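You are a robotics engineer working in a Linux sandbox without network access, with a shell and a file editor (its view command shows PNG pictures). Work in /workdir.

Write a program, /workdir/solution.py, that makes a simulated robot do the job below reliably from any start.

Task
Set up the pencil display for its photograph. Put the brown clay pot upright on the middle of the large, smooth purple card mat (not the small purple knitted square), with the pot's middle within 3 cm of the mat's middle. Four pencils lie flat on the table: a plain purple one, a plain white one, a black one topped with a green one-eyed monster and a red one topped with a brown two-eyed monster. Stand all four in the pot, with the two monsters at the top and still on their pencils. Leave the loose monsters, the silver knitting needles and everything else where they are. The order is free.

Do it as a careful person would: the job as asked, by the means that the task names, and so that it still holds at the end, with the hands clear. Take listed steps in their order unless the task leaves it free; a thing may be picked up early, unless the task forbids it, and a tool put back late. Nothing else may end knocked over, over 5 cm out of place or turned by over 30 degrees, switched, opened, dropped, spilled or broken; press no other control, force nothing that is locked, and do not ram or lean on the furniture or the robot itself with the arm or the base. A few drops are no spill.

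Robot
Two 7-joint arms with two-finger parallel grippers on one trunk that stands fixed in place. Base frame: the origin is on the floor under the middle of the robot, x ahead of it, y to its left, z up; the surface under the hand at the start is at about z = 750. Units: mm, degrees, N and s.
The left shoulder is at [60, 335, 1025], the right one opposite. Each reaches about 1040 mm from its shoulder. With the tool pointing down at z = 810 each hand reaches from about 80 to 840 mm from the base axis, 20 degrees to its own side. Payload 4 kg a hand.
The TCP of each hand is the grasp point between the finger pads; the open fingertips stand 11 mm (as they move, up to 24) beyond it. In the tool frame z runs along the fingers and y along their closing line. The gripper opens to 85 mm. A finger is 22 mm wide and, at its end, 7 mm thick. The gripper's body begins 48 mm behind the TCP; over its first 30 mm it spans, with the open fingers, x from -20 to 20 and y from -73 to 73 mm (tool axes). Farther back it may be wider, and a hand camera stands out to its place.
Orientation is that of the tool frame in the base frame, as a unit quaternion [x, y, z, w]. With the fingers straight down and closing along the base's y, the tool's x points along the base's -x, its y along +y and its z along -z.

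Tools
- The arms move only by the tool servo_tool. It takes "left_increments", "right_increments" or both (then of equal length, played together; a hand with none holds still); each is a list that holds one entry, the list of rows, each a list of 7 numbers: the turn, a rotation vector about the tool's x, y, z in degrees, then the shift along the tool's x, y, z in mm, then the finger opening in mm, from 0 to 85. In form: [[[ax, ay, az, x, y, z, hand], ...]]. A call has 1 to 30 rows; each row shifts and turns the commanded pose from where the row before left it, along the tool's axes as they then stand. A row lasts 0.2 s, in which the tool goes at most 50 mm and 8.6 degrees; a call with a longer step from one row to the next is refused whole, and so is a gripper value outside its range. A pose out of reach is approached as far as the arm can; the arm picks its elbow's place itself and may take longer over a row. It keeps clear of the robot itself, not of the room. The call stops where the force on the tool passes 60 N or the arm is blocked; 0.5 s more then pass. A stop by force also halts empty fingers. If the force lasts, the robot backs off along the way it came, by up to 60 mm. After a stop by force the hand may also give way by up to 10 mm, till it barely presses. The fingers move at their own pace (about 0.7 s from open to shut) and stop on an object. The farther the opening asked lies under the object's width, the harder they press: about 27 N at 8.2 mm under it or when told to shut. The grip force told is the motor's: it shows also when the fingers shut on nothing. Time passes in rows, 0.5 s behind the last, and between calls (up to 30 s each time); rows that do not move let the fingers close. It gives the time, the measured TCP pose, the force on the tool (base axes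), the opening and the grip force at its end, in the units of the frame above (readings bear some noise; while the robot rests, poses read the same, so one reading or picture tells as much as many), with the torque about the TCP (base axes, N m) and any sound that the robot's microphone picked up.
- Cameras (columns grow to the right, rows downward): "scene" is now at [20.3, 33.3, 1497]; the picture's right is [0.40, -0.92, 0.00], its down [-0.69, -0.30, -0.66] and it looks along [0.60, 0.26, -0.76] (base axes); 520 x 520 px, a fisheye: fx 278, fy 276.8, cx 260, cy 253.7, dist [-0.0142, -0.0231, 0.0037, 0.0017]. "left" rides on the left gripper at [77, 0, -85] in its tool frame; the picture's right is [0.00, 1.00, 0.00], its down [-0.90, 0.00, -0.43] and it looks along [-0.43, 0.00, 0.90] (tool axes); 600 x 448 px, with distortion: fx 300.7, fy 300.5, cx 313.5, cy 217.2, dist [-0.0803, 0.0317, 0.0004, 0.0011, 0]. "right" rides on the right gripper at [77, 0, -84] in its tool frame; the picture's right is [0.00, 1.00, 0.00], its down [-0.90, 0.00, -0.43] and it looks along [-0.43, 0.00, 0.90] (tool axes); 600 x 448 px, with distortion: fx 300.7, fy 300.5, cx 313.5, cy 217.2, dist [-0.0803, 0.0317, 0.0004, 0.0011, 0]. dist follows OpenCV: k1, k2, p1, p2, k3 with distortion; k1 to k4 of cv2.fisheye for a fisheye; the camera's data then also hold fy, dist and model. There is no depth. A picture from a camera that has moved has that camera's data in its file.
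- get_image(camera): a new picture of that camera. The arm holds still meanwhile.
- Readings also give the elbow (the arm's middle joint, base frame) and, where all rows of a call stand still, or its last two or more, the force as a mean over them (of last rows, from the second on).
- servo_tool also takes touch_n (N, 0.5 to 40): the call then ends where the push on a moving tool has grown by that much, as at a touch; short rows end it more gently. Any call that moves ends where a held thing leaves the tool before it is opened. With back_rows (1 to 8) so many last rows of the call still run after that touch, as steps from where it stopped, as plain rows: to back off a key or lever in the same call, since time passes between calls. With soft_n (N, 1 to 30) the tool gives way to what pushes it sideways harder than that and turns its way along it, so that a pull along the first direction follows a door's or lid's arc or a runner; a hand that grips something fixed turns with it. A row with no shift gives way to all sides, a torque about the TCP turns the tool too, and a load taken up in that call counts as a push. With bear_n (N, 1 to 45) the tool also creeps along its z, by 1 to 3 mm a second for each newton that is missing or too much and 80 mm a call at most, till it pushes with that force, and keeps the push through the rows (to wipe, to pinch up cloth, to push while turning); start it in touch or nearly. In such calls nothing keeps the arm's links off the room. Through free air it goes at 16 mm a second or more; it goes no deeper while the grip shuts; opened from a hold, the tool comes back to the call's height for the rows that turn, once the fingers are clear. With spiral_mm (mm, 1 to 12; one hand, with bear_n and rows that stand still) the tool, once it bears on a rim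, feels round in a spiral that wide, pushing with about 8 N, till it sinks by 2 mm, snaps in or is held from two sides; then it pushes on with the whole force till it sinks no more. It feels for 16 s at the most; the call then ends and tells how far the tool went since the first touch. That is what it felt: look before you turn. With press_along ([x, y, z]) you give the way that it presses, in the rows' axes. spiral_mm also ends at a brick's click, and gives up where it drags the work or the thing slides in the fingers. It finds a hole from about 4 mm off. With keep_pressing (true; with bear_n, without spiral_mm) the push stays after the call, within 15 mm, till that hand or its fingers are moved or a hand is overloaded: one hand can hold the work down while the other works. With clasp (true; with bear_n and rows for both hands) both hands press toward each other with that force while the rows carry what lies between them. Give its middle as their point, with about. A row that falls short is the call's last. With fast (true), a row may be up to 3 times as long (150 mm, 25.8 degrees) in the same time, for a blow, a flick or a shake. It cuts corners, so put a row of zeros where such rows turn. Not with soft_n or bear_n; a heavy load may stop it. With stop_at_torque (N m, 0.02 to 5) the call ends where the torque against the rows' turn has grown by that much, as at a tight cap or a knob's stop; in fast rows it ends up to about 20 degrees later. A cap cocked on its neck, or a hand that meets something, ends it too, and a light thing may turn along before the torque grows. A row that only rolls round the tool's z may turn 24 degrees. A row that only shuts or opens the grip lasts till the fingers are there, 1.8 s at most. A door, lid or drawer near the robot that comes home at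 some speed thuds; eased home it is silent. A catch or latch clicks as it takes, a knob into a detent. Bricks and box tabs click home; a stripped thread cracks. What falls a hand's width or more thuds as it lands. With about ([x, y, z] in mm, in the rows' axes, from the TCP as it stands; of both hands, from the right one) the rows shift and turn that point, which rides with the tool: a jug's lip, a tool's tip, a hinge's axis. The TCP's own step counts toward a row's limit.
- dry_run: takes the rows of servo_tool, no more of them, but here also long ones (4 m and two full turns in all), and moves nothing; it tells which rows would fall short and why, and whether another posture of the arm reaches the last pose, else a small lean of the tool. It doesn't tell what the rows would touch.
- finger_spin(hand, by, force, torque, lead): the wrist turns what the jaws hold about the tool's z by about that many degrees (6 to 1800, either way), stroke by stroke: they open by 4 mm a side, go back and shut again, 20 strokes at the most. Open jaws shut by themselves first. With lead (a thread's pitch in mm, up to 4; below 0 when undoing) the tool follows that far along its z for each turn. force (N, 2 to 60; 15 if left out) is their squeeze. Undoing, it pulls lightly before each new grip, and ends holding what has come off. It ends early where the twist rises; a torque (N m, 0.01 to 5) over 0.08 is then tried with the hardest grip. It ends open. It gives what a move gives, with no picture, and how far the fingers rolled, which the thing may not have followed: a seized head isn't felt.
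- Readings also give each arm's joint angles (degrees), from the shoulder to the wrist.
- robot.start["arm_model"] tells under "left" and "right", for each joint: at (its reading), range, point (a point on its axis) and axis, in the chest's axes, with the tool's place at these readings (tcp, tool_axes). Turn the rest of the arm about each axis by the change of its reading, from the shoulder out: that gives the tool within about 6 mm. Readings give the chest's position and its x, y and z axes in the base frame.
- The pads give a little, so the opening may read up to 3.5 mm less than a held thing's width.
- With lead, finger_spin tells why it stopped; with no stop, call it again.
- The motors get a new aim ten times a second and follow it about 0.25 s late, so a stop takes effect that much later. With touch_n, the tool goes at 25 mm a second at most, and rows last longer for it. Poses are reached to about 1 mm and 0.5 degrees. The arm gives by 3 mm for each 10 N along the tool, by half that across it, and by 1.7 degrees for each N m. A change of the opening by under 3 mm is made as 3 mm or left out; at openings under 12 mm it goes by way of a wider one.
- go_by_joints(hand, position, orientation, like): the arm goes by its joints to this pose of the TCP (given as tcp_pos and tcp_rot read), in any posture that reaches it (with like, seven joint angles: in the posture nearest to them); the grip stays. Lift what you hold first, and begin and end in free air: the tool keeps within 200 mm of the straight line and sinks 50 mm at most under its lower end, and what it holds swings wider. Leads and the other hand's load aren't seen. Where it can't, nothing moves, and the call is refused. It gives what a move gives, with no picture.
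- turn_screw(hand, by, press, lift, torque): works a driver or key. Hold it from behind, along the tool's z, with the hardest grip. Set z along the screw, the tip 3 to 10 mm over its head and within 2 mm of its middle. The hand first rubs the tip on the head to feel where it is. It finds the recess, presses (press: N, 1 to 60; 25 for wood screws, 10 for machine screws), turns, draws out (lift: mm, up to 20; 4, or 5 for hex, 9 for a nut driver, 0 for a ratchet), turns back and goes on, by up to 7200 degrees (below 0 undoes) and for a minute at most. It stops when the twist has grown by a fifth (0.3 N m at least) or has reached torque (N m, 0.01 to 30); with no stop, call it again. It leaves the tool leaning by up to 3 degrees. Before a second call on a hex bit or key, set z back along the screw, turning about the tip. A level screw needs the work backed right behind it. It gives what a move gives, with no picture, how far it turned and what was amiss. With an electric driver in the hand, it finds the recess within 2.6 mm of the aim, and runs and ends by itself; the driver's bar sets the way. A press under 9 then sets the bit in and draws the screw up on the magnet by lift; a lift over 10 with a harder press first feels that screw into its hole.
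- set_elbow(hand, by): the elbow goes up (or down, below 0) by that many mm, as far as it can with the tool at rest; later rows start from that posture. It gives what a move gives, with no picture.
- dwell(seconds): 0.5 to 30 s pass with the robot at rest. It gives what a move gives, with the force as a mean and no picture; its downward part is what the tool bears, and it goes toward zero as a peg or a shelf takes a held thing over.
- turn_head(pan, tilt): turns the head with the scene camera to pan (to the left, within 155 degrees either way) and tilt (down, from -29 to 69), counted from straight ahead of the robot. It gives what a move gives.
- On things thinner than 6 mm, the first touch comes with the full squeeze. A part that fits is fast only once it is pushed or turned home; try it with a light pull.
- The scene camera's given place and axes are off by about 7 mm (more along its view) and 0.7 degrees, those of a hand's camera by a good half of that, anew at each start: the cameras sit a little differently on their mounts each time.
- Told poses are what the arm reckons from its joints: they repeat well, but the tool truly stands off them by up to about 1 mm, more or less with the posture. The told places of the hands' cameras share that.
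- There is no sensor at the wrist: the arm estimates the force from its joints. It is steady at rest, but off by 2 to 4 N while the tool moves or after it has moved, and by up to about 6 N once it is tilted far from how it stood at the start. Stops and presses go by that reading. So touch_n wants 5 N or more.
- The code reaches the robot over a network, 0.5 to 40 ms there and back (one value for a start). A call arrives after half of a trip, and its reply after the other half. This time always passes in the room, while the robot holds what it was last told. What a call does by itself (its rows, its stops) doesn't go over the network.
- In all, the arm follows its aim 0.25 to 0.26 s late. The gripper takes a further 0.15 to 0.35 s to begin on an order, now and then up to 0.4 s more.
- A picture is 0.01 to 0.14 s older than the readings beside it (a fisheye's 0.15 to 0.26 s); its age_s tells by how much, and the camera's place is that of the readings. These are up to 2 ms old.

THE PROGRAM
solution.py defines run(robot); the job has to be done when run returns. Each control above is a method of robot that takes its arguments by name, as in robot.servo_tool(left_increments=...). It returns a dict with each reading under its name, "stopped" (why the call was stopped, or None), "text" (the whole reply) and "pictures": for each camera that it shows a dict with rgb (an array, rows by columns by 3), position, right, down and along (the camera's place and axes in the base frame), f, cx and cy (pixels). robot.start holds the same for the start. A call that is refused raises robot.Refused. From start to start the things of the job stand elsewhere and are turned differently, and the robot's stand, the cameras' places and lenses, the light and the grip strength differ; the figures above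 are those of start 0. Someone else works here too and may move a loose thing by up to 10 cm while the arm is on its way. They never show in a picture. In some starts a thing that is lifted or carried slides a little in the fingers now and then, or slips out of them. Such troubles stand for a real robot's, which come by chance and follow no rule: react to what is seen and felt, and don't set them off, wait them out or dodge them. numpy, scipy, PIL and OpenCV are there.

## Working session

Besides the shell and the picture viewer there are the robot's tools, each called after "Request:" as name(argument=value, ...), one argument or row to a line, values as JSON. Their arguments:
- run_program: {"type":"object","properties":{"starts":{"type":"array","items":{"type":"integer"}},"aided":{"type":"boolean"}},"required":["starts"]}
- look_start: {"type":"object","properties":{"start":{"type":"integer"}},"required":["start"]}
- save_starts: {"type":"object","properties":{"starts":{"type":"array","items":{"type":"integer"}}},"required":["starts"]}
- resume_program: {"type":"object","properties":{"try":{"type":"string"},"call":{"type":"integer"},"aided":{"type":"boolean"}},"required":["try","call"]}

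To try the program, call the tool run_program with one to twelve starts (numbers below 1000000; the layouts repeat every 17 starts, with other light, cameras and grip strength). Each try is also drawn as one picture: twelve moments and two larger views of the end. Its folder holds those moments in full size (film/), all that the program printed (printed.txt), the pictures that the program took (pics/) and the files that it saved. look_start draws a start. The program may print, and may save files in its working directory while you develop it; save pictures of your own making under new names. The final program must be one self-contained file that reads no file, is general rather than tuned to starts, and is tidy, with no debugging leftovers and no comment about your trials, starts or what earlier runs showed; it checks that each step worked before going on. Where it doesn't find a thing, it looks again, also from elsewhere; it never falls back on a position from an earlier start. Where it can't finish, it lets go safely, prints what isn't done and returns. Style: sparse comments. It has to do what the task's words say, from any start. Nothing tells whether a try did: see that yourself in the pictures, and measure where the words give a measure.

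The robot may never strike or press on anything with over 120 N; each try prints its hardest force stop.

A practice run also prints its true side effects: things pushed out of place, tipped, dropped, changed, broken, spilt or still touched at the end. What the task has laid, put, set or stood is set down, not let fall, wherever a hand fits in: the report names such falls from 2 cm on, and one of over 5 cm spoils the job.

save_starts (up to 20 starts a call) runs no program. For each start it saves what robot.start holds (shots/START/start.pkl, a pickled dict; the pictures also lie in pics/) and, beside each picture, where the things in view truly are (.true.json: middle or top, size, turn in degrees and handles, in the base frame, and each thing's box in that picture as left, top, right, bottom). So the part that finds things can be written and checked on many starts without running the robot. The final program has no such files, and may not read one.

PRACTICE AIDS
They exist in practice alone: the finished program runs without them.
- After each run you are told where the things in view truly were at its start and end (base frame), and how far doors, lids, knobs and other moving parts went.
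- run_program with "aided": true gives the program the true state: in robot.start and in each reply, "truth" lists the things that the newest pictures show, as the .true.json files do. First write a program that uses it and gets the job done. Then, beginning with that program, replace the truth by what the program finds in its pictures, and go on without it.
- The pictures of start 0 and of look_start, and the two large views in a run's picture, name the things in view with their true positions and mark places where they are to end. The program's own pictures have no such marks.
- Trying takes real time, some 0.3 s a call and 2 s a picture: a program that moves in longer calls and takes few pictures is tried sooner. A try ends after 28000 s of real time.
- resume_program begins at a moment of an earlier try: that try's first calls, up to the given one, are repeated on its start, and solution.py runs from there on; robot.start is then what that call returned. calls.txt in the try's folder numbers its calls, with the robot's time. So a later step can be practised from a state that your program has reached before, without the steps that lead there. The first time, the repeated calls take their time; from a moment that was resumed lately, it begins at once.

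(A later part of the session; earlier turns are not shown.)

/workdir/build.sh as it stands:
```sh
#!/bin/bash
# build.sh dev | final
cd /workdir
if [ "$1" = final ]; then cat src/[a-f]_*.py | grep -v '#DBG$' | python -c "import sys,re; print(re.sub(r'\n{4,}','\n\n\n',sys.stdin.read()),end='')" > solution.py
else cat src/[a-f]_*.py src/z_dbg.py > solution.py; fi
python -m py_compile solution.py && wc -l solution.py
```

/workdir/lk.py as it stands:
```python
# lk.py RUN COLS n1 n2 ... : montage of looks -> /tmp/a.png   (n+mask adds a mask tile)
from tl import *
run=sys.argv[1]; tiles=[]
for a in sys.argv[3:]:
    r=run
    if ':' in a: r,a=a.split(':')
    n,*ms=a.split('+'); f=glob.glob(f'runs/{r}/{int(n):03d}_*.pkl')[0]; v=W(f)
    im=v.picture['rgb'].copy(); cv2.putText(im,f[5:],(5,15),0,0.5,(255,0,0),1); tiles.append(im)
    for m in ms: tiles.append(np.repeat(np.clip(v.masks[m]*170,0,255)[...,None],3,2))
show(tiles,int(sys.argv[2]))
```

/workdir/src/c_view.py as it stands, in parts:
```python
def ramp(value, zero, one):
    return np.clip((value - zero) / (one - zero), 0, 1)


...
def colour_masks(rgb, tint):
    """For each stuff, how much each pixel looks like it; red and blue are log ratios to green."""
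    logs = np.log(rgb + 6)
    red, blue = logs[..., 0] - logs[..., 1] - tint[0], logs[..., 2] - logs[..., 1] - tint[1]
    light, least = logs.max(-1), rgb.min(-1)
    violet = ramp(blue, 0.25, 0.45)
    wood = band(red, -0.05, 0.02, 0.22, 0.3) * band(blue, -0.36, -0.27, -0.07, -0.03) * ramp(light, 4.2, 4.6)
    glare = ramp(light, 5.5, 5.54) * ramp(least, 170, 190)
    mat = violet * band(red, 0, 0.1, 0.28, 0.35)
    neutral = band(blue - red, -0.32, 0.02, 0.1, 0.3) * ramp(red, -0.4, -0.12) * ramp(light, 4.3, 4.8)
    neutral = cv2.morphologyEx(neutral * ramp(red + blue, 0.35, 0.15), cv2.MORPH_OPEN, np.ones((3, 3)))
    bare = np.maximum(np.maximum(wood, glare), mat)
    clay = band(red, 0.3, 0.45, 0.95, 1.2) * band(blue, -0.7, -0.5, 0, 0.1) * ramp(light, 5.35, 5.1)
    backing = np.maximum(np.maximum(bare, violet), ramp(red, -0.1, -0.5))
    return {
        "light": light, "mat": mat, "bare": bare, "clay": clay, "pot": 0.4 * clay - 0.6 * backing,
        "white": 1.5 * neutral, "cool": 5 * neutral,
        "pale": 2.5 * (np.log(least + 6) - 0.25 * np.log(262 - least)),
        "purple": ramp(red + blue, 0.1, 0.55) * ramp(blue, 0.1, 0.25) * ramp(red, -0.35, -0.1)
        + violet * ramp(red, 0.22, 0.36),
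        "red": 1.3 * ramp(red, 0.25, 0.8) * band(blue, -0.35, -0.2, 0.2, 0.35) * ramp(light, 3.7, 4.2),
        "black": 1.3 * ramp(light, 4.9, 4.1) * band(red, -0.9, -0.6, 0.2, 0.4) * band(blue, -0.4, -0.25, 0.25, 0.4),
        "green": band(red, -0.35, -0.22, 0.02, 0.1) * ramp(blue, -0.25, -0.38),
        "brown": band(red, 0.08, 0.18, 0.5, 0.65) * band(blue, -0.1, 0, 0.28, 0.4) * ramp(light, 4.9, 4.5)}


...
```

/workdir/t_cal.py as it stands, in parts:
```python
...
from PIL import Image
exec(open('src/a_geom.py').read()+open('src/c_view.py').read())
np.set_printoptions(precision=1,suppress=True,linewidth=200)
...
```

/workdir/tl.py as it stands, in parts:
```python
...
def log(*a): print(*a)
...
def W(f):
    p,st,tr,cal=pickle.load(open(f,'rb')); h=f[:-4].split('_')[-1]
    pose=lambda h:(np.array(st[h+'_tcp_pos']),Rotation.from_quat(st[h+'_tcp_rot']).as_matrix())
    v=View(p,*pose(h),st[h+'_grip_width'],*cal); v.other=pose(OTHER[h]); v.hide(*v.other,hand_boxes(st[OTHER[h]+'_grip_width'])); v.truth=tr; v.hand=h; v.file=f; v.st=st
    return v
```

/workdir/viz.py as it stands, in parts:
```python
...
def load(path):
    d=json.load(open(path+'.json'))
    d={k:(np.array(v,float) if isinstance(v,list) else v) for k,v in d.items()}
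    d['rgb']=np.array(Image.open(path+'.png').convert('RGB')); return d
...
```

View /tmp/a.png

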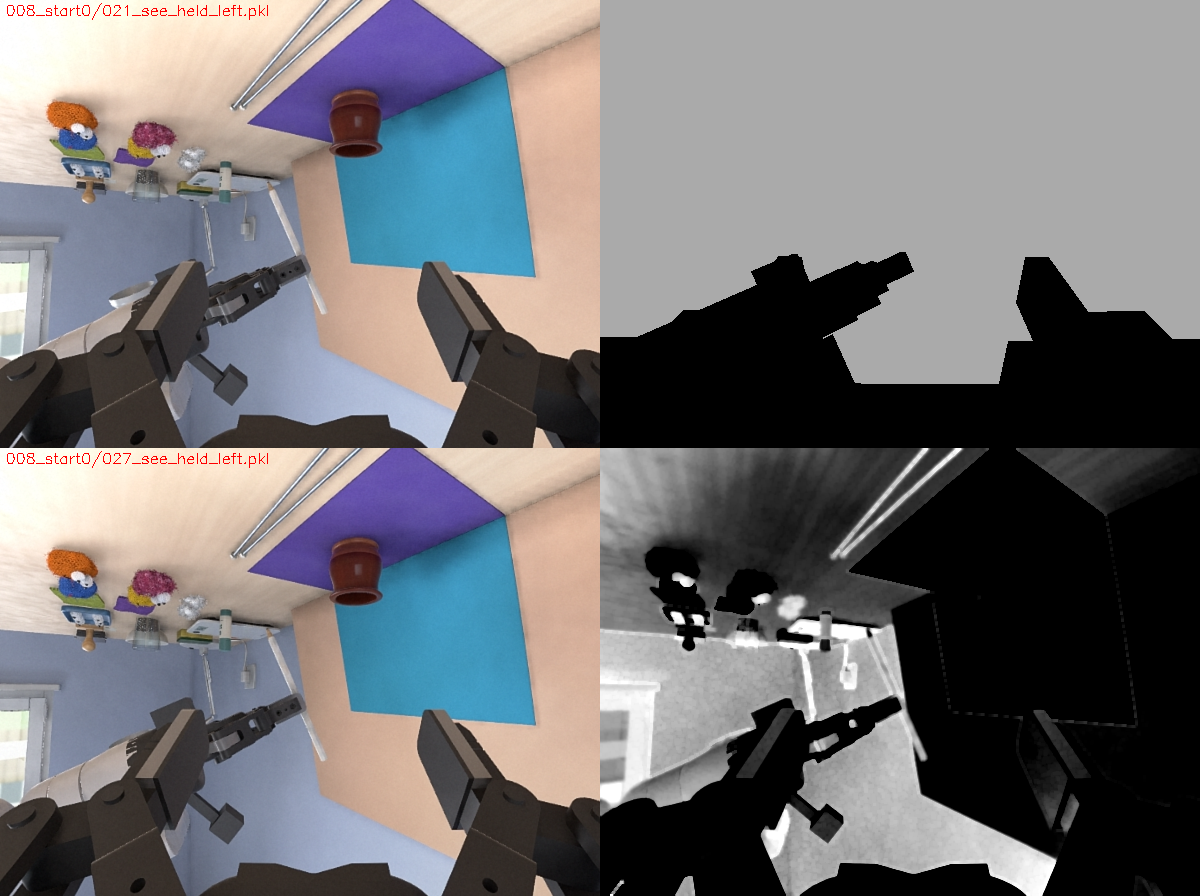

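```bash
cd /workdir && cat t_held.py; python - <<'E'
from tl import *
v=W('runs/008_start0/021_see_held_left.pkl'); im=v.picture['rgb']
print(pickle.load(open(v.file,'rb'))[3])
for p in [(283,215),(290,230),(315,295),(260,230),(330,230),(400,200),(250,380)]: print(p,im[p[1],p[0]],v.masks['white'][p[1],p[0]],v.masks['pale'][p[1],p[0]])
E
```

```text
from tl import *
from collections import defaultdict
R=defaultdict(list); T=[]; t0=time.time(); n=0
for f in sorted(glob.glob('runs/007_start*/*over_*t.pkl')):
    tag=f.split('/')[-1].split('_')[1]
    if 'pot' in tag: continue
    v=VC(f); p=[p for p in PENCILS if tag.startswith(p.colour)][0]; h=OTHER[v.hand]
    tcp=np.array(v.st[h+'_tcp_pos']); fr=Rotation.from_quat(v.st[h+'_tcp_rot']).as_matrix(); v.hide(tcp,fr,hand_boxes(8))
    r=np.radians(p.rise); ax=np.array([np.cos(r),0,-np.sin(r)]); known=(np.array([0,0,20-p.grip*np.sin(r)*.9])-p.grip*ax,ax); n+=1
    g=find_held(v,p,tcp,fr,known); nme,L,m=SPEC[p.colour]; t=find(v.truth,nme,L)
    if g is None: print('miss',f,find_held.last,t and t['centre']); continue
    d=(np.array(t['centre'])-tcp)@fr-(g[0]+g[1]*L/2); tilt=np.degrees(np.arccos((fr@g[1])[2]))
    R[p.colour].append([*d,tilt-t['tilt'],*find_held.last[0],*np.array(find_held.last[1:])*100])
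    if np.linalg.norm(d)>5 or abs(find_held.last[0][0])>10: print(f,d,tilt,t['tilt'],find_held.last)
print((time.time()-t0)/n)
for k,a in sorted(R.items()): a=np.array(a); print(k,len(a),np.median(a,0),a.min(0),a.max(0),sep='\n  ')
t0=time.time(); R=defaultdict(list)
for run in sorted(glob.glob('runs/007_start*')):
  for c in('white','purple','red','black'):
    fs=sorted(glob.glob(run+f'/*{c}after*'))
    if len(fs)!=2: continue
    vs=[VC(f) for f in fs]; tp=np.array(find(vs[0].truth,'clay pot')['centre']); pot=find_pot(vs,tp,150)
    if pot is None: print('no pot',run,c); continue
    R['pot'].append([*(pot-tp)[:2],fit_pot.last[0]*100,fit_pot.last[1]*100])
    for p in PENCILS:
        g=find_standing(vs,p,pot); nme,L,m=SPEC[p.colour]; t=find(vs[0].truth+vs[1].truth,nme,L); up=t and t['centre'][2]>790
        if (g is not None)!=bool(up): print('WRONG',run,c,p.colour,find_standing.last,t and t['centre'])
        elif up:
            d=np.array(t['centre'])-(g[0]+g[1]*L/2); R[p.colour].append([*d,np.degrees(np.arccos(g[1][2]))-t['tilt'],find_standing.last[1]*100,*sorted(find_standing.last[2]),*sorted(find_standing.last[3])])
        else: R[p.colour+' absent'].append([find_standing.last[1]*100,*sorted(find_standing.last[2]),*sorted(find_standing.last[3])])
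print((time.time()-t0)/len(R['pot']))
for k,a in sorted(R.items()): a=np.array(a); print(k,len(a),np.median(a,0),a.min(0),a.max(0),sep='\n  ')
(array([-3.5,  0. , -0.2]), array([-0.,  0.], dtype=float32))
(283, 215) [186 181 180] 1.0436454 10.312914
(290, 230) [191 184 182] 0.9902873 10.357443
(315, 295) [197 192 192] 1.0464075 10.627253
(260, 230) [122 132 155] 0.94758064 9.010517
(330, 230) [191 158 140] 0.0 9.444756
(400, 200) [ 61 148 184] 0.0 7.23722
(250, 380) [135 145 168] 1.0581663 9.3321905
```

```bash
cd /workdir && python - <<'E'
p='src/c_view.py'; s=open(p).read()
s=s.replace('''        "white": 1.5 * neutral, "cool": 5 * neutral,
        "pale": 2.5 * (np.log(least + 6) - 0.25 * np.log(262 - least)),
''','''        "white": neutral * (1.5 + 2.5 * ramp(pale, 8.5, 11)), "cool": 5 * neutral, "pale": pale,
''')
s=s.replace('''    bare = np.maximum(np.maximum(wood''','''    pale = 2.5 * (np.log(least + 6) - 0.25 * np.log(262 - least))
    bare = np.maximum(np.maximum(wood''')
open(p,'w').write(s)
E
python t_held.py 2>&1 | cut -c1-200 | tail -80; ./build.sh dev
```

```text
runs/007_start10/44_blackover_right.pkl [-6.  -1.   2.4] 24.28870967098371 24 (array([-0.5,  0. ,  0. ]), 0.81, 1.0, 0.68)
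runs/007_start11/17_whiteover_left.pkl [2.7 1.  5.5] 21.948180915574433 24 (array([ 2. , -6.5, 12. ]), 0.4, 0.78, 0.82)
runs/007_start11/37_redover_left.pkl [-5.5  1.2  3.5] 24.67712364700816 24 (array([-1. , -0.5, -2. ]), 0.68, 0.81, 0.76)
runs/007_start12/44_blackover_right.pkl [-5.4 -0.8 -1.6] 48.98418888263251 50 (array([-31.,   3.,  -2.]), 0.74, 0.94, 0.67)
runs/007_start5/24_purpleover_right.pkl [ 0.9 -1.   5.4] 30.82778555234615 30 (array([ 54.5, -19. ,  20. ]), 0.51, 1.0, 0.77)
runs/007_start6/34_redover_left.pkl [-4.8  0.2  1.1] 30.96024210871726 32 (array([-10.5,  11. ,  -2. ]), 0.63, 0.71, 0.77)
runs/007_start6/44_blackover_right.pkl [-5.8  0.3  0.4] 23.118891722597002 23 (array([1.5, 0.5, 0. ]), 0.81, 1.0, 0.68)
runs/007_start7/39_blackover_right.pkl [-7.8 -0.2 -0.4] 24.82221508971686 25 (array([-1. ,  2.5, -1. ]), 0.8, 1.0, 0.68)
runs/007_start9/44_blackover_right.pkl [-5.4  0.6 -1.7] 23.86565978015604 24 (array([0., 3., 0.]), 0.81, 1.0, 0.69)
0.1321853552109156
black
  10
  [ -4.4  -0.3   0.6   0.2   0.5   0.2   1.5  81.  100.   68.5]
  [ -7.8  -1.3  -1.7  -1.  -31.   -1.5  -2.   74.   94.   67. ]
  [ -0.4   0.6   2.4   0.7   1.5   3.    7.   83.  100.   73. ]
purple
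  10
  [-1.7 -0.2 -0.1 -0.2  0.5  0.2  4.  52.  90.5 82. ]
  [ -2.9  -1.6  -3.3  -0.8   0.  -19.    2.   36.   70.   77. ]
  [  0.9   0.7   5.4   0.8  54.5   3.5  20.   58.  100.   82. ]
red
  9
  [-2.9  0.2  0.2 -0.3  0.   1.   1.  82.  93.  77. ]
  [ -5.5  -0.8  -1.3  -1.  -10.5  -1.   -2.   60.   65.   76. ]
  [-0.8  1.2  3.5  0.7  1.  11.   4.  83.  95.  77. ]
white
  10
  [ 0.8 -0.3  0.7 -0.1  0.  -0.2 10.5 58.  99.  82. ]
  [-4.4 -1.  -2.1 -2.1 -1.  -6.5  5.  40.  78.  79. ]
  [  4.9   1.    5.5   0.9   2.    2.5  15.   61.  100.   83. ]
WRONG runs/007_start12 black black (array([-10., -20., -16.,   8.,  -4.]), -0.07, array([ 4., 34.], dtype=float32), array([0., 0.], dtype=float32)) [840.0, 2.0, 821.0]
WRONG runs/007_start5 purple purple (array([20. ,  6.5,  2. , 17. ,  0. ]), -0.18, array([ 0., 15.], dtype=float32), array([0, 0])) [877.0, -58.0, 809.0]
WRONG runs/007_start5 red purple (array([-8.5, -3. , -4. , 16. ,  0. ]), -0.21, array([5., 2.], dtype=float32), array([0, 0])) [884.0, -76.0, 799.0]
0.6492821130997095
black
  9
  [  0.1   5.3  -5.   -5.1 101.   98.   99.   89.  100. ]
  [ -4.1   3.9  -6.2  -7.7  82.   76.   89.   80.  100. ]
  [  3.6   7.1  -1.5  -2.7 104.  100.  100.  100.  100. ]
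black absent
  29
  [-9.  3. 29.  0.  0.]
  [-20.  -3.  11.   0.   0.]
  [12. 23. 54.  0.  0.]
pot
  39
  [ 0. -1. 54. 84.]
  [-2. -5. 44. 73.]
  [ 4.  1. 65. 90.]
purple
  26
  [-0.7  1.5  1.2 -0.9 51.5 60.  89.   0.   0. ]
  [-3.9 -2.5  0.1 -3.6 12.  22.  49.   0.   0. ]
  [ 3.5  4.8  4.8  4.  67.  89.  97.   0.   0. ]
purple absent
  11
  [-25.   0.   0.   0.   0.]
  [-25.   0.   0.   0.   0.]
  [-24.   1.   1.   0.   0.]
red
  18
  [  0.3  -0.5  -0.2  -0.6  99.   92.   99.  100.  100. ]
  [ -3.3  -3.   -3.5  -3.1  74.   51.   90.  100.  100. ]
  [  3.9   2.4   3.5   1.4 105.  100.  100.  100.  100. ]
red absent
  21
  [-22.   0.   4.   0.   0.]
  [-24.  -1.   2.   0.   0.]
  [-19.   2.  12.   0.  14.]
white
  39
  [  0.7   1.5   1.3  -0.8  67.   88.  100.    0.    0. ]
  [-4.7 -3.6 -1.7 -5.7 19.   0.  77.   0.   0. ]
  [ 40.1  36.4   7.6   1.1  75.  100.  100.    0.    0. ]
1244 solution.py
```

Request:
run_program(
  starts=[0,1,2,3],
  aided=true,
)

```text
start 0: the program ran to its end; ended at 648 s after 363 calls; force stops 0; side effects: none; picture: runs/009_start0/film.png
truly, at the start (base frame, mm): clay pot middle [573.0, -104.0, 783.0], turned -60.0 degrees; display mat middle [836.0, 0.0, 751.0], turned -90.0 degrees; blunt pencil middle [520.0, 115.0, 754.0], turned -90.0 degrees; clay pot top [573.0, -104.0, 755.0], turned -60.0 degrees; blunt pencil middle [440.0, -140.0, 754.0], turned -90.0 degrees; pencil middle [413.0, 36.0, 761.0], turned -14.0 degrees; pencil middle [309.0, -25.0, 759.0], turned -92.0 degrees; three-eyed monster topper middle [538.0, -211.0, 771.0], turned -76.0 degrees; eyeless monster topper middle [535.0, -309.0, 766.0], turned -98.0 degrees; shaggy monster topper middle [638.0, -235.0, 773.0], turned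 -110.0 degrees; one-eyed monster topper middle [403.0, -26.0, 765.0], turned -14.0 degrees; row counter button middle [560.0, 235.0, 774.0], slid to -0.0 (shut 0.0, open 4.0); eyeless monster topper middle [629.0, -305.0, 766.0], turned -80.0 degrees; row counter middle [570.0, 235.0, 761.0], turned -90.0 degrees; yarn oddment middle [520.0, 300.0, 766.0], turned -90.0 degrees; yarn strand middle [634.0, 145.0, 751.0]
truly, at the end (base frame, mm): clay pot middle [834.0, 5.0, 784.0], turned -67.0 degrees; display mat middle [836.0, 0.0, 751.0], turned -90.0 degrees; blunt pencil middle [853.0, -7.0, 820.0], turned -144.0 degrees; clay pot top [834.0, 5.0, 756.0], turned -67.0 degrees; blunt pencil middle [851.0, 24.0, 824.0], turned -126.0 degrees; pencil middle [828.0, -13.0, 813.0], turned -109.0 degrees; pencil middle [827.0, 29.0, 822.0], turned 136.0 degrees; knitting mill crank middle [590.0, 431.0, 918.0], turned to 0.0 degrees (shut 0.0, open 360.0); needle ring middle [590.0, 545.0, 901.0], turned to 0.0 degrees (shut 0.0, open 360.0); yarn oddment middle [520.0, 300.0, 766.0], turned -90.0 degrees; eyeless monster topper middle [535.0, -309.0, 766.0], turned -98.0 degrees; yarn oddment middle [580.0, 312.0, 766.0], turned -40.0 degrees; knitted square middle [526.0, -434.0, 753.0], its own corners [[487.0, -381.0, 754.0], [494.0, -481.0, 753.0], [563.0, -487.0, 753.0], [556.0, -387.0, 753.0]], 100% lying open; three-eyed monster topper middle [538.0, -211.0, 771.0], turned -76.0 degrees; row counter middle [570.0, 235.0, 761.0], turned -90.0 degrees; eyeless monster topper middle [629.0, -305.0, 766.0], turned -80.0 degrees
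truly, parts that move: row counter button slides from 0 (shut) to 4 (open) mm: -0 at the start, -0 to -0 on the way, -0 at the end; knitting mill crank turns from 0 (shut) to 360 (open) degrees: 0 at the start, 0 to 0 on the way, 0 at the end; needle ring turns from 0 (shut) to 360 (open) degrees: 0 at the start, 0 to 0 on the way, 0 at the end
Looking again: the black pencil is no longer where it was
Looking again: the black pencil is not in the fingers
Looking again: the black pencil is not seen in the fingers
The display is set up.

start 1: the program ran to its end; ended at 643 s after 433 calls; force stops 0; side effects: none; picture: runs/009_start1/film.png
truly, at the start (base frame, mm): clay pot middle [627.0, 57.0, 783.0], turned -46.0 degrees; display mat middle [836.0, 50.0, 751.0], turned -90.0 degrees; blunt pencil middle [520.0, 165.0, 754.0], turned -90.0 degrees; clay pot top [627.0, 57.0, 755.0], turned -46.0 degrees; blunt pencil middle [440.0, -90.0, 754.0], turned -90.0 degrees; pencil middle [413.0, 86.0, 761.0], turned -14.0 degrees; pencil middle [309.0, 25.0, 759.0], turned -92.0 degrees; three-eyed monster topper middle [538.0, -161.0, 771.0], turned -76.0 degrees; one-eyed monster topper middle [403.0, 24.0, 765.0], turned -14.0 degrees; row counter button middle [560.0, 285.0, 774.0], slid to -0.0 (shut 0.0, open 4.0); knitting mill crank middle [590.0, 481.0, 918.0], turned to 0.0 degrees (shut 0.0, open 360.0); row counter middle [570.0, 285.0, 761.0], turned -90.0 degrees; yarn oddment middle [520.0, 350.0, 766.0], turned -90.0 degrees; eyeless monster topper middle [535.0, -259.0, 766.0], turned -98.0 degrees; shaggy monster topper middle [638.0, -185.0, 773.0], turned -110.0 degrees; yarn oddment middle [580.0, 362.0, 766.0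], turned -40.0 degrees
truly, at the end (base frame, mm): clay pot middle [843.0, 47.0, 784.0], turned -41.0 degrees; display mat middle [836.0, 50.0, 751.0], turned -90.0 degrees; blunt pencil middle [861.0, 33.0, 820.0], turned -137.0 degrees; clay pot top [843.0, 47.0, 756.0], turned -41.0 degrees; blunt pencil middle [860.0, 65.0, 823.0], turned -70.0 degrees; pencil middle [413.0, 86.0, 761.0], turned -14.0 degrees; pencil middle [788.0, 90.0, 802.0], turned 68.0 degrees; knitting mill crank middle [590.0, 481.0, 918.0], turned to 0.0 degrees (shut 0.0, open 360.0); yarn oddment middle [520.0, 350.0, 766.0], turned -90.0 degrees; eyeless monster topper middle [535.0, -259.0, 766.0], turned -98.0 degrees; knitted square middle [526.0, -384.0, 753.0], its own corners [[487.0, -331.0, 754.0], [494.0, -432.0, 753.0], [563.0, -437.0, 753.0], [556.0, -337.0, 753.0]], 100% lying open; needle ring middle [590.0, 595.0, 901.0], turned to 0.0 degrees (shut 0.0, open 360.0); yarn oddment middle [580.0, 362.0, 766.0], turned -40.0 degrees; row counter middle [570.0, 285.0, 761.0], turned -90.0 degrees; knitted eye middle [510.0, -485.0, 764.0], turned -90.0 degrees; knitted eye middle [550.0, -485.0, 764.0], turned 60.0 degrees
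truly, parts that move: row counter button slides from 0 (shut) to 4 (open) mm: -0 at the start, -0 to -0 on the way, -0 at the end; knitting mill crank turns from 0 (shut) to 360 (open) degrees: 0 at the start, 0 to 0 on the way, 0 at the end; needle ring turns from 0 (shut) to 360 (open) degrees: 0 at the start, 0 to 0 on the way, 0 at the end
Looking again: the right arm was stopped: stopped (right hand): the held thing left the tool; the commanded pose is now the measured one
Looking again: the pot is not seen upright on the mat
Looking again: the pot is no longer where it was
Looking again: the pot is no longer where it was
Looking again: the pot is no longer where it was
Looking again: the pot is no longer where it was
Looking again: the pot left the fingers
Looking again: the pot is no longer where it was
Looking again: the pot is no longer where it was
Looking again: the pot is no longer where it was
Looking again: the pot is no longer where it was
Looking again: the pot is no longer where it was
Looking again: the pot is no longer where it was
Looking again: the pot is no longer where it was
Looking again: the pot is no longer where it was
Not done: the pot is not on the middle of the mat; the red pencil is not in the pot; the black pencil is not in the pot

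start 2: the program ran to its end; ended at 905 s after 603 calls; force stops 0; side effects: none; picture: runs/009_start2/film.png
truly, at the start (base frame, mm): clay pot middle [543.0, -56.0, 783.0], turned 98.0 degrees; display mat middle [836.0, 50.0, 751.0], turned -90.0 degrees; blunt pencil middle [520.0, 165.0, 754.0], turned -90.0 degrees; clay pot top [543.0, -56.0, 755.0], turned 98.0 degrees; blunt pencil middle [440.0, -90.0, 754.0], turned -90.0 degrees; pencil middle [413.0, 86.0, 761.0], turned -14.0 degrees; pencil middle [309.0, 25.0, 759.0], turned -92.0 degrees; three-eyed monster topper middle [538.0, -161.0, 771.0], turned -76.0 degrees; row counter button middle [560.0, 285.0, 774.0], slid to -0.0 (shut 0.0, open 4.0); eyeless monster topper middle [535.0, -259.0, 766.0], turned -98.0 degrees; shaggy monster topper middle [638.0, -185.0, 773.0], turned -110.0 degrees; yarn oddment middle [520.0, 350.0, 766.0], turned -90.0 degrees; knitting mill crank middle [590.0, 481.0, 918.0], turned to 0.0 degrees (shut 0.0, open 360.0); row counter middle [570.0, 285.0, 761.0], turned -90.0 degrees; eyeless monster topper middle [629.0, -256.0, 766.0], turned -80.0 degrees; yarn oddment middle [580.0, 362.0, 766.0], turned -40.0 degrees
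truly, at the end (base frame, mm): clay pot middle [838.0, 51.0, 784.0], turned 95.0 degrees; display mat middle [836.0, 50.0, 751.0], turned -90.0 degrees; blunt pencil middle [858.0, 38.0, 821.0], turned 159.0 degrees; clay pot top [838.0, 51.0, 756.0], turned 95.0 degrees; blunt pencil middle [856.0, 47.0, 828.0], turned -142.0 degrees; pencil middle [413.0, 86.0, 761.0], turned -14.0 degrees; pencil middle [843.0, 74.0, 821.0], turned 110.0 degrees; knitting mill crank middle [590.0, 481.0, 918.0], turned to 0.0 degrees (shut 0.0, open 360.0); yarn oddment middle [520.0, 350.0, 766.0], turned -90.0 degrees; eyeless monster topper middle [535.0, -259.0, 766.0], turned -98.0 degrees; knitted square middle [526.0, -384.0, 753.0], its own corners [[487.0, -331.0, 754.0], [494.0, -432.0, 753.0], [563.0, -437.0, 753.0], [556.0, -337.0, 753.0]], 100% lying open; needle ring middle [590.0, 595.0, 901.0], turned to 0.0 degrees (shut 0.0, open 360.0); yarn oddment middle [580.0, 362.0, 766.0], turned -40.0 degrees; row counter middle [570.0, 285.0, 761.0], turned -90.0 degrees; knitted eye middle [510.0, -485.0, 764.0], turned -90.0 degrees; knitted eye middle [550.0, -485.0, 764.0], turned 60.0 degrees
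truly, parts that move: row counter button slides from 0 (shut) to 4 (open) mm: -0 at the start, -0 to -0 on the way, -0 at the end; knitting mill crank turns from 0 (shut) to 360 (open) degrees: 0 at the start, 0 to 0 on the way, 0 at the end; needle ring turns from 0 (shut) to 360 (open) degrees: 0 at the start, 0 to 0 on the way, 0 at the end
Looking again: the pot is not seen upright on the mat
Looking again: the pot is no longer where it was
Looking again: the pot is no longer where it was
Looking again: the pot is no longer where it was
Looking again: the pot is no longer where it was
Looking again: the pot is no longer where it was
Looking again: the pot is no longer where it was
Looking again: the pot is no longer where it was
Looking again: the pot is no longer where it was
Looking again: the pot is no longer where it was
Looking again: the pot is no longer where it was
Looking again: the pot is no longer where it was
Looking again: the pot is no longer where it was
Looking again: the pot is no longer where it was
Looking again: the pot is no longer where it was
Not done: the pot is not on the middle of the mat; the red pencil is not in the pot; the black pencil is not in the pot

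start 3: the program ran to its end; ended at 791 s after 494 calls; force stops 0; side effects: none; picture: runs/009_start3/film.png
truly, at the start (base frame, mm): clay pot middle [692.0, -107.0, 783.0], turned 175.0 degrees; display mat middle [886.0, -50.0, 751.0], turned -90.0 degrees; blunt pencil middle [570.0, 65.0, 754.0], turned -90.0 degrees; clay pot top [692.0, -107.0, 755.0], turned 175.0 degrees; blunt pencil middle [490.0, -190.0, 754.0], turned -90.0 degrees; pencil middle [463.0, -14.0, 761.0], turned -14.0 degrees; pencil middle [359.0, -75.0, 759.0], turned -92.0 degrees; row counter button middle [610.0, 185.0, 774.0], slid to -0.0 (shut 0.0, open 4.0); three-eyed monster topper middle [588.0, -261.0, 771.0], turned -76.0 degrees; row counter middle [620.0, 185.0, 761.0], turned -90.0 degrees; yarn oddment middle [570.0, 250.0, 766.0], turned -90.0 degrees; one-eyed monster topper middle [453.0, -76.0, 765.0], turned -14.0 degrees; eyeless monster topper middle [585.0, -359.0, 766.0], turned -98.0 degrees; yarn strand middle [684.0, 95.0, 751.0]; yarn oddment middle [630.0, 262.0, 766.0], turned -40.0 degrees; knitting mill crank middle [640.0, 381.0, 918.0], turned to 0.0 degrees (shut 0.0, open 360.0)
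truly, at the end (base frame, mm): clay pot middle [870.0, -40.0, 784.0], turned 165.0 degrees; display mat middle [875.0, -45.0, 751.0], turned -91.0 degrees; blunt pencil middle [892.0, -39.0, 819.0], turned 104.0 degrees; clay pot top [870.0, -40.0, 756.0], turned 165.0 degrees; blunt pencil middle [871.0, -14.0, 823.0], turned -29.0 degrees; pencil middle [880.0, -57.0, 813.0], turned -3.0 degrees; pencil middle [816.0, -7.0, 762.0], turned 23.0 degrees; knitting mill crank middle [640.0, 381.0, 918.0], turned to 0.0 degrees (shut 0.0, open 360.0); needle ring middle [640.0, 495.0, 901.0], turned to 0.0 degrees (shut 0.0, open 360.0); eyeless monster topper middle [585.0, -359.0, 766.0], turned -98.0 degrees; yarn oddment middle [570.0, 250.0, 766.0], turned -90.0 degrees; three-eyed monster topper middle [588.0, -261.0, 771.0], turned -76.0 degrees; yarn oddment middle [630.0, 262.0, 766.0], turned -40.0 degrees; knitted square middle [576.0, -484.0, 753.0], its own corners [[537.0, -431.0, 754.0], [544.0, -532.0, 753.0], [613.0, -537.0, 753.0], [606.0, -437.0, 753.0]], 100% lying open; eyeless monster topper middle [679.0, -356.0, 766.0], turned -80.0 degrees; row counter middle [620.0, 185.0, 761.0], turned -90.0 degrees
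truly, parts that move: row counter button slides from 0 (shut) to 4 (open) mm: -0 at the start, -0 to -0 on the way, -0 at the end; knitting mill crank turns from 0 (shut) to 360 (open) degrees: 0 at the start, 0 to 0 on the way, 0 at the end; needle ring turns from 0 (shut) to 360 (open) degrees: 0 at the start, 0 to 0 on the way, 0 at the end; counter reset button slides from 0 (shut) to 4 (open) mm: -0 at the start, -0 to -0 on the way, -0 at the end
Looking again: the white pencil is not seen in the fingers
Looking again: the white pencil is not seen in the fingers
Looking again: the white pencil is not seen in the fingers
Looking again: the red pencil is no longer where it was
Looking again: the red pencil is no longer where it was
Looking again: the red pencil is no longer where it was
Looking again: the red pencil is no longer where it was
Looking again: the red pencil is no longer where it was
Not done: the red pencil is not in the pot
```

```bash
cd /workdir && cat > lg.sh <<'E'
#!/bin/bash
# lg.sh RUN FROM TO : log lines (compact)
sed -n "${2:-1},${3:-9999}p" runs/$1/log.txt | sed -e 's/, dtype=float32//g; s/array(//g; s/stopped: stopped in row/STOP row/; s/the force on the tool changed by as much.*/touch/; s/  */ /g' | cut -c1-${4:-190}
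E
chmod +x lg.sh; n=$(grep -n "move_pencil black" runs/009_start0/log.txt | head -1 | cut -d: -f1); ./lg.sh 009_start0 $n | sed -e 's/pot([^ ]* white([^ ]* purple([^ ]*//; s/red([^ ]*//' | head -120
```

```text
> move_pencil black t268 cpu10
 plan cost 0.0 best 0.0
 t277 left travel [412. 20. 899.] 2 [ 18. 35. -36. 94. 23. 58. 35.] dq1 far117
 look 50 reach_pencil left t277  black(413,36,761)/82 
 plan cost 0.1 best 0.1
 look 51 descend left t280  black(413,36,761)/82 
 descend 55 (0.92, 0.87, 1.0) [-0.3 2. 0. ]
 look 52 descend left t282  black(413,36,761)/82 
 descend 16 (0.83, 0.78, 1.0) [2. 3.7 0. ]
 STOP row 5 (left hand): touch
 touch [ 0.6 -0. -0.2]
 look 53 descend left t286  black(413,36,761)/82 
 descend 0 (0.63, 0.58, 1.0) [0.3 3. 0. ]
 held ([-88.1, 0. , 23.3]), [ 1. , -0. , -0.1])) 7.2
> stand left black t290 cpu10
 insertion [-30 5 10] [0. 1.2 0.1]
 plan cost 4.2 best 4.2
 t300 left travel [704. -25. 942.] 4 [ 32. 58. -15. 103. -33. -76. 45.] dq1 far18
 look 54 see_held right t300  black(717,-20,928)/24 
 see_held ([ 3., 0., -7.]), 0.74, 0.96, 0.64)
 drift [-2. -1. 0.]
 look 55 see_held right t305  black(827,-36,916)/24 
 see_held ([0., 0., 4.]), 0.77, 0.95, 0.68)
 drift [ 0. -0. 0.]
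 look 56 see_held right t308  black(826,-39,870)/24 
 see_held ([0.5, 0.5, 3. ]), 0.63, 0.8, 0.62)
 drift [-2. -0.5 0. ]
> withdraw left black t312 cpu11
> inspect t317 cpu11
 t325 left travel [658. 176. 949.] 3 [-25. 42. -25. 104. -80. 37. -46.] dq1 far229
 look 57 inspect left t325  black(775,-43,801)/114 
 look 58 inspect right t325  black(775,-43,801)/114 
 standing? red ([ -3., -18., -10., 20., 0.]), 0.78, [93., 52.]), [100., 100.]))
 standing? black ([ 3.5, -20. , 22. , 2. , 0. ]), -0.05, [39., 0.]), [0., 0.]))
 standing? purple ([ -7., 18., 16., -12., 0.]), 0.69, [97., 90.]), [0, 0]))
 standing? white ([-21.5, -6.5, 9. , 18. , 0. ]), 0.39, [ 30., 100.]), [0, 0]))
 t332 left travel [592. 51. 949.] 2 [ 4. 35. -37. 126. -31. -44. -145.] dq1 far96
 look 59 inspect left t332  black(775,-43,801)/114 
 standing? black ([ 0., -15., 20., 4., 0.]), -0.13, [38., 0., -2.]), [0., 0., 0.]))
 t340 right travel [ 613. -110. 949.] 3 [ -26. 42. -50. 123. 3. -27. -145.] dq3 far2
 look 60 inspect right t340  black(775,-43,801)/114 
 standing? black ([ 0., -15., 20., 4., 0.]), -0.16, [38., 0., -2., 0.]), [0., 0., 0., 0.]))
 = mat [836.7 1.5 750. ] pot [839.1 -2.4 750. ] [('red', 100, 33), ('purple', -53, 32), ('white', 39, 33)]
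> move_pencil black t340 cpu13
 plan cost 0.2 best 0.2
 t353 left travel [413. 28. 899.] 3 [ 15. 36. -40. 95. 26. 59. 33.] dq1 far35
 look 61 reach_pencil left t353  black(775,-43,801)/114 
TROUBLE the black pencil is no longer where it was
> move_pencil black t353 cpu13
 t359 left travel [ 342. 40. 1041.] 1 [ 27. 11. -31. 98. 17. 67. -63.] dq3 far142
 look 62 overview left t359  black(775,-43,801)/114 
 t361 left travel [ 562. 40. 1041.] 1 [ 17. 34. -31. 67. 25. 75. -47.] dq1 far42
 look 63 overview left t361  black(775,-43,801)/114 
 t364 left travel [ 620. 40. 1026.] 1 [ 15. 30. -37. 93. 68. 49. -85.] dq1 far36
 look 64 overview left t364  black(775,-43,801)/114 
 plan cost 5.8 best 5.2
 t378 right travel [785. -56. 899.] 5 [ 14. 68. -40. 25. -142. -77. -5.] dq3 far20
 look 65 reach_pencil right t378  black(775,-43,801)/114 
 plan cost 5.8 best 5.2
 t383 right travel [772. -48. 899.] 3 [ 12. 66. -39. 30. -147. -75. 7.] dq4 far29
 look 66 reach_pencil right t383  black(775,-43,801)/114 
 plan cost 5.8 best 5.2
 look 67 descend right t386  black(775,-43,801)/114 
 descend 55 (1.02, 0.98, 1.0) [4. 1.3 0. ]
 look 68 descend right t388  black(775,-43,801)/114 
 descend 16 (0.78, 0.74, 1.0) [2.4 3.3 0. ]
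 STOP row 5 (right hand): touch
 touch [ 0.5 -0.6 1.9]
 look 69 descend right t392  black(775,-43,801)/114 
 descend 0 (0.45, 0.4, 1.0) None
 look 70 reach_pencil right t393  black(775,-43,801)/114 
 plan cost 5.8 best 5.2
 look 71 descend right t397  black(775,-43,801)/114 
 descend 55 (0.97, 0.92, 1.0) [-2.4 -1.8 0. ]
 look 72 descend right t399  black(775,-43,801)/114 
 descend 16 (0.75, 0.7, 1.0) [3.2 0.7 0. ]
 STOP row 5 (right hand): touch
 touch [-0.5 -1. 1.7]
 look 73 descend right t402  black(775,-43,801)/114 
 descend 0 (0.53, 0.48, 1.0) [4. 4.5 0. ]
 held ([-56.3, 0. , 42. ]), [ 0.9, -0. , -0.4])) 2.4
TROUBLE the black pencil is not in the fingers
> move_pencil black t409 cpu15
 t413 left travel [ 342. 40. 1041.] 1 [ 24. 11. -35. 98. 18. 67. -64.] dq1 far147
 look 74 overview left t413  black(777,-45,801)/114 
 t415 left travel [ 562. 40. 1041.] 1 [ 17. 34. -31. 67. 25. 75. -47.] dq1 far34
 look 75 overview left t415  black(777,-45,801)/114 
 t418 left travel [ 620. 40. 1026.] 1 [ 15. 30. -38. 92. 68. 50. -85.] dq1 far33
 look 76 overview left t418  black(777,-45,801)/114 
 plan cost 6.2 best 6.2
 goal near other arm -107.14662607939937
 goal near other arm -107.1371859113945
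 goal near other arm -107.24707442821813
 t431 right travel [ 430. -340. 1090.] 5 [-29. 10. -33. 89. 6. 82. -4.] dq4 far211
 t443 left travel [744. -75. 896.] 3 [ 36. 72. -33. 20. 59. 80. 110.] dq1 far100
 look 77 reach_pencil left t443  black(777,-45,801)/114 
 plan cost 6.5 best 6.0
 goal near other arm -98.93172556987827
 goal near other arm -100.17050143040925
 goal near other arm -99.13360465895165
 t453 left travel [ 430. 340. 1090.] 3 [-31. 10. -35. 89. 6. 83. -5.] dq2 far509
 t465 right travel [778. -51. 899.] 5 [ 12. 67. -41. 28. -143. -76. -1.] dq5 far341
 look 78 reach_pencil right t465  black(777,-45,801)/114 
 plan cost 6.0 best 6.0
 look 79 descend right t470  black(777,-45,801)/114 
 descend 55 (0.93, 0.88, 1.0) [-3.7 -1.7 0. ]
 look 80 descend right t472  black(777,-45,801)/114 
 descend 16 (0.87, 0.82, 1.0) [3.2 5.5 0. ]
 STOP row 5 (right hand): touch
 touch [ 0.5 -0.3 1.8]
 look 81 descend right t475  black(777,-45,801)/114 
 descend 0 (0.41, 0.36, 1.0) None
 look 82 reach_pencil right t477  black(777,-45,801)/114 
 plan cost 6.9 best 6.4
 look 83 descend right t481  black(777,-45,801)/114 
 descend 55 (0.91, 0.87, 1.0) [3.8 1.4 0. ]
 look 84 descend right t483  black(777,-45,801)/114 
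 descend 16 (0.85, 0.8, 1.0) [4. 4.6 0. ]
 STOP row 5 (right hand): touch
 touch [ 0.2 -0.3 1.6]
```

```bash
cd /workdir && python lk.py 009_start0 2 55 56 57 58; n=$(grep -n "move_pencil red" runs/009_start1/log.txt | head -1 | cut -d: -f1); ./lg.sh 009_start1 $n | sed -e 's/white([^ ]* purple([^ ]*//; s/black([^ ]*//' | head -50;  n=$(grep -n "move_pencil red" runs/009_start2/log.txt | head -1 | cut -d: -f1); ./lg.sh 009_start2 $n | sed -e 's/white([^ ]* purple([^ ]*//; s/black([^ ]*//' | head -60
```

```text
> move_pencil red t235 cpu9
 plan cost 0.0 best 0.0
 t247 right travel [278. 27. 899.] 3 [ 30. 31. -41. 104. 24. 55. 96.] dq1 far203
 look 39 reach_pencil right t247 pot(838,49,784)/0   red(309,25,759)/84
 plan cost 1.0 best 1.0
 look 40 descend right t251 pot(838,49,784)/0   red(309,25,759)/84
 descend 55 (1.02, 0.97, 1.0) [ 3. -0.1 0. ]
 look 41 descend right t254 pot(838,49,784)/0   red(309,25,759)/84
 descend 16 (1.0, 0.95, 1.0) [1. 0.5 0. ]
 STOP row 5 (right hand): touch
 touch [ 0.1 -0.3 -0.2]
 look 42 descend right t257 pot(838,49,784)/0   red(309,25,759)/84
 descend 0 (0.92, 0.87, 1.0) [ 1. -0. 0.]
 held ([-100.3, -0. , 22. ]), [ 1. , 0. , -0.1])) 8.0
> stand right red t261 cpu9
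 insertion [10 5 30] [0. 0.2 0. ]
 plan cost 0.7 best 0.7
 t269 right travel [728. 30. 955.] 3 [ 8. 54. -37. 102. -20. -51. 61.] dq2 far78
 look 43 see_held left t269 pot(838,49,784)/0   red(739,24,930)/24
 see_held ([-0.5, 0. , -4. ]), 0.79, 0.93, 0.73)
 drift [0. 0. 0.]
 look 44 see_held left t274 pot(838,49,784)/0   red(839,82,921)/24
 see_held ([-0.5, -0.5, 2. ]), 0.8, 0.93, 0.74)
 drift [0. 0. 0.]
 look 45 see_held left t277 pot(838,49,784)/0   red(841,84,874)/24
 see_held ([0.5, 0. , 3. ]), 0.76, 0.9, 0.72)
 drift [0. 0. 0.]
> withdraw right red t282 cpu10
> inspect t286 cpu10
 t294 right travel [ 659. -124. 949.] 3 [-24. 44. -34. 104. -85. 27. -44.] dq1 far228
 look 46 inspect left t294 pot(838,50,784)/0   red(830,74,823)/38
 look 47 inspect right t294 pot(838,50,784)/0   red(830,74,823)/38
TROUBLE the pot is not seen upright on the mat
> place_pot t294 cpu10
 t301 right travel [ 342. -40. 1041.] 3 [ 24. 11. -35. 98. 18. 67. -64.] dq1 far247
 look 48 overview right t301 pot(838,50,784)/0   red(830,74,823)/38
 t304 right travel [ 562. -40. 1041.] 1 [ 18. 34. -30. 66. 25. 76. -46.] dq2 far143
 look 49 overview right t304 pot(838,50,784)/0   red(830,74,823)/38
 t306 right travel [ 620. -40. 1026.] 1 [ 16. 30. -37. 92. 68. 50. -85.] dq1 far124
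 look 50 overview right t306 pot(838,50,784)/0   red(830,74,823)/38
 plan cost 0.5 best 0.5
 t310 right travel [789. 32. 927.] 2 [ 13. 57. -37. 61. 60. 38. -44.] dq1 far89
 look 51 reach_pot right t310 pot(838,50,784)/0   red(830,74,823)/38
 look 52 reach_pot right t311 pot(838,50,784)/0   red(830,74,823)/38
TROUBLE the pot is no longer where it was
> place_pot t311 cpu10
 t315 right travel [ 342. -40. 1041.] 2 [ 26. 11. -33. 98. 17. 66. -64.] dq1 far247
 look 53 overview right t315 pot(838,50,784)/0   red(830,74,823)/38
 t317 right travel [ 562. -40. 1041.] 1 [ 18. 34. -30. 66. 25. 76. -46.] dq2 far143
 look 54 overview right t317 pot(838,50,784)/0   red(830,74,823)/38
> move_pencil red t603 cpu13
 plan cost 0.0 best 0.0
 t614 right travel [273. 28. 899.] 3 [ 30. 31. -41. 104. 24. 54. 95.] dq1 far201
 look 129 reach_pencil right t614 pot(838,51,784)/0   red(309,25,759)/84
 plan cost 0.8 best 0.8
 look 130 descend right t618 pot(838,51,784)/0   red(309,25,759)/84
 descend 55 (1.03, 0.98, 1.0) [0. 0. 0.]
 look 131 descend right t620 pot(838,51,784)/0   red(309,25,759)/84
 descend 16 (1.0, 0.95, 1.0) [ 2. -0.1 0. ]
 STOP row 5 (right hand): touch
 touch [-0.2 -0.3 0.1]
 look 132 descend right t624 pot(838,51,784)/0   red(309,25,759)/84
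 descend 0 (0.81, 0.91, 0.77) [0. 0. 0.]
 held ([-105.4, 0. , 23.3]), [ 1. , -0. , -0.1])) 8.0
> stand right red t627 cpu14
 insertion [ 0 5 30] [0.1 1.5 0. ]
 plan cost 1.6 best 1.6
 t635 right travel [740. 46. 961.] 3 [ 9. 53. -39. 97. -29. -44. 68.] dq1 far69
 look 133 see_held left t635 pot(838,51,784)/0   red(748,40,930)/24
 see_held ([-0.5, 2.5, 1. ]), 0.81, 0.96, 0.73)
 drift [0. 0. 0.]
 look 134 see_held left t640 pot(838,51,784)/0   red(847,95,928)/24
 see_held ([ 1., -1., -2.]), 0.77, 0.94, 0.77)
 drift [0. 0.5 0. ]
 look 135 see_held left t643 pot(838,51,784)/0   red(846,97,875)/24
 see_held ([0., 0., 1.]), 0.82, 0.96, 0.73)
 drift [0. 0. 0.]
> withdraw right red t648 cpu15
> inspect t652 cpu15
 t660 right travel [ 655. -125. 949.] 3 [-25. 44. -35. 105. -85. 27. -43.] dq1 far228
 look 136 inspect left t660 pot(838,51,784)/0   red(843,74,821)/35
 look 137 inspect right t660 pot(838,51,784)/0   red(843,74,821)/35
TROUBLE the pot is not seen upright on the mat
> place_pot t660 cpu15
 t667 right travel [ 342. -40. 1041.] 3 [ 24. 11. -35. 98. 18. 67. -64.] dq1 far244
 look 138 overview right t667 pot(838,51,784)/0   red(843,74,821)/35
 t669 right travel [ 562. -40. 1041.] 1 [ 17. 34. -31. 66. 26. 76. -47.] dq1 far142
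 look 139 overview right t669 pot(838,51,784)/0   red(843,74,821)/35
 t672 right travel [ 620. -40. 1026.] 1 [ 15. 30. -37. 92. 68. 50. -85.] dq1 far125
 look 140 overview right t672 pot(838,51,784)/0   red(843,74,821)/35
 plan cost 0.5 best 0.5
 t676 right travel [786. 34. 927.] 2 [ 13. 56. -37. 62. 60. 38. -45.] dq1 far87
 look 141 reach_pot right t676 pot(838,51,784)/0   red(843,74,821)/35
 look 142 reach_pot right t680 pot(838,51,784)/0   red(843,74,821)/35
 look 143 reach_pot right t681 pot(838,51,784)/0   red(843,74,821)/35
TROUBLE the pot is no longer where it was
> place_pot t681 cpu15
 t684 right travel [ 342. -40. 1041.] 2 [ 26. 11. -33. 98. 18. 67. -64.] dq1 far245
 look 144 overview right t684 pot(838,51,784)/0   red(843,74,821)/35
 t687 right travel [ 562. -40. 1041.] 1 [ 17. 34. -31. 66. 26. 75. -47.] dq1 far143
 look 145 overview right t687 pot(838,51,784)/0   red(843,74,821)/35
 t690 right travel [ 620. -40. 1026.] 1 [ 15. 30. -38. 92. 68. 50. -85.] dq1 far125
 look 146 overview right t690 pot(838,51,784)/0   red(843,74,821)/35
 plan cost 0.5 best 0.5
 t693 right travel [786. 34. 927.] 2 [ 13. 56. -38. 61. 60. 39. -44.] dq1 far87
 look 147 reach_pot right t693 pot(838,51,784)/0   red(843,74,821)/35
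 look 148 reach_pot right t694 pot(838,51,784)/0   red(843,74,821)/35
 plan cost 0.5 best 0.5
 look 149 reach_pot right t694 pot(838,51,784)/0   red(843,74,821)/35
 look 150 reach_pot right t698 pot(838,51,784)/0   red(843,74,821)/35
```

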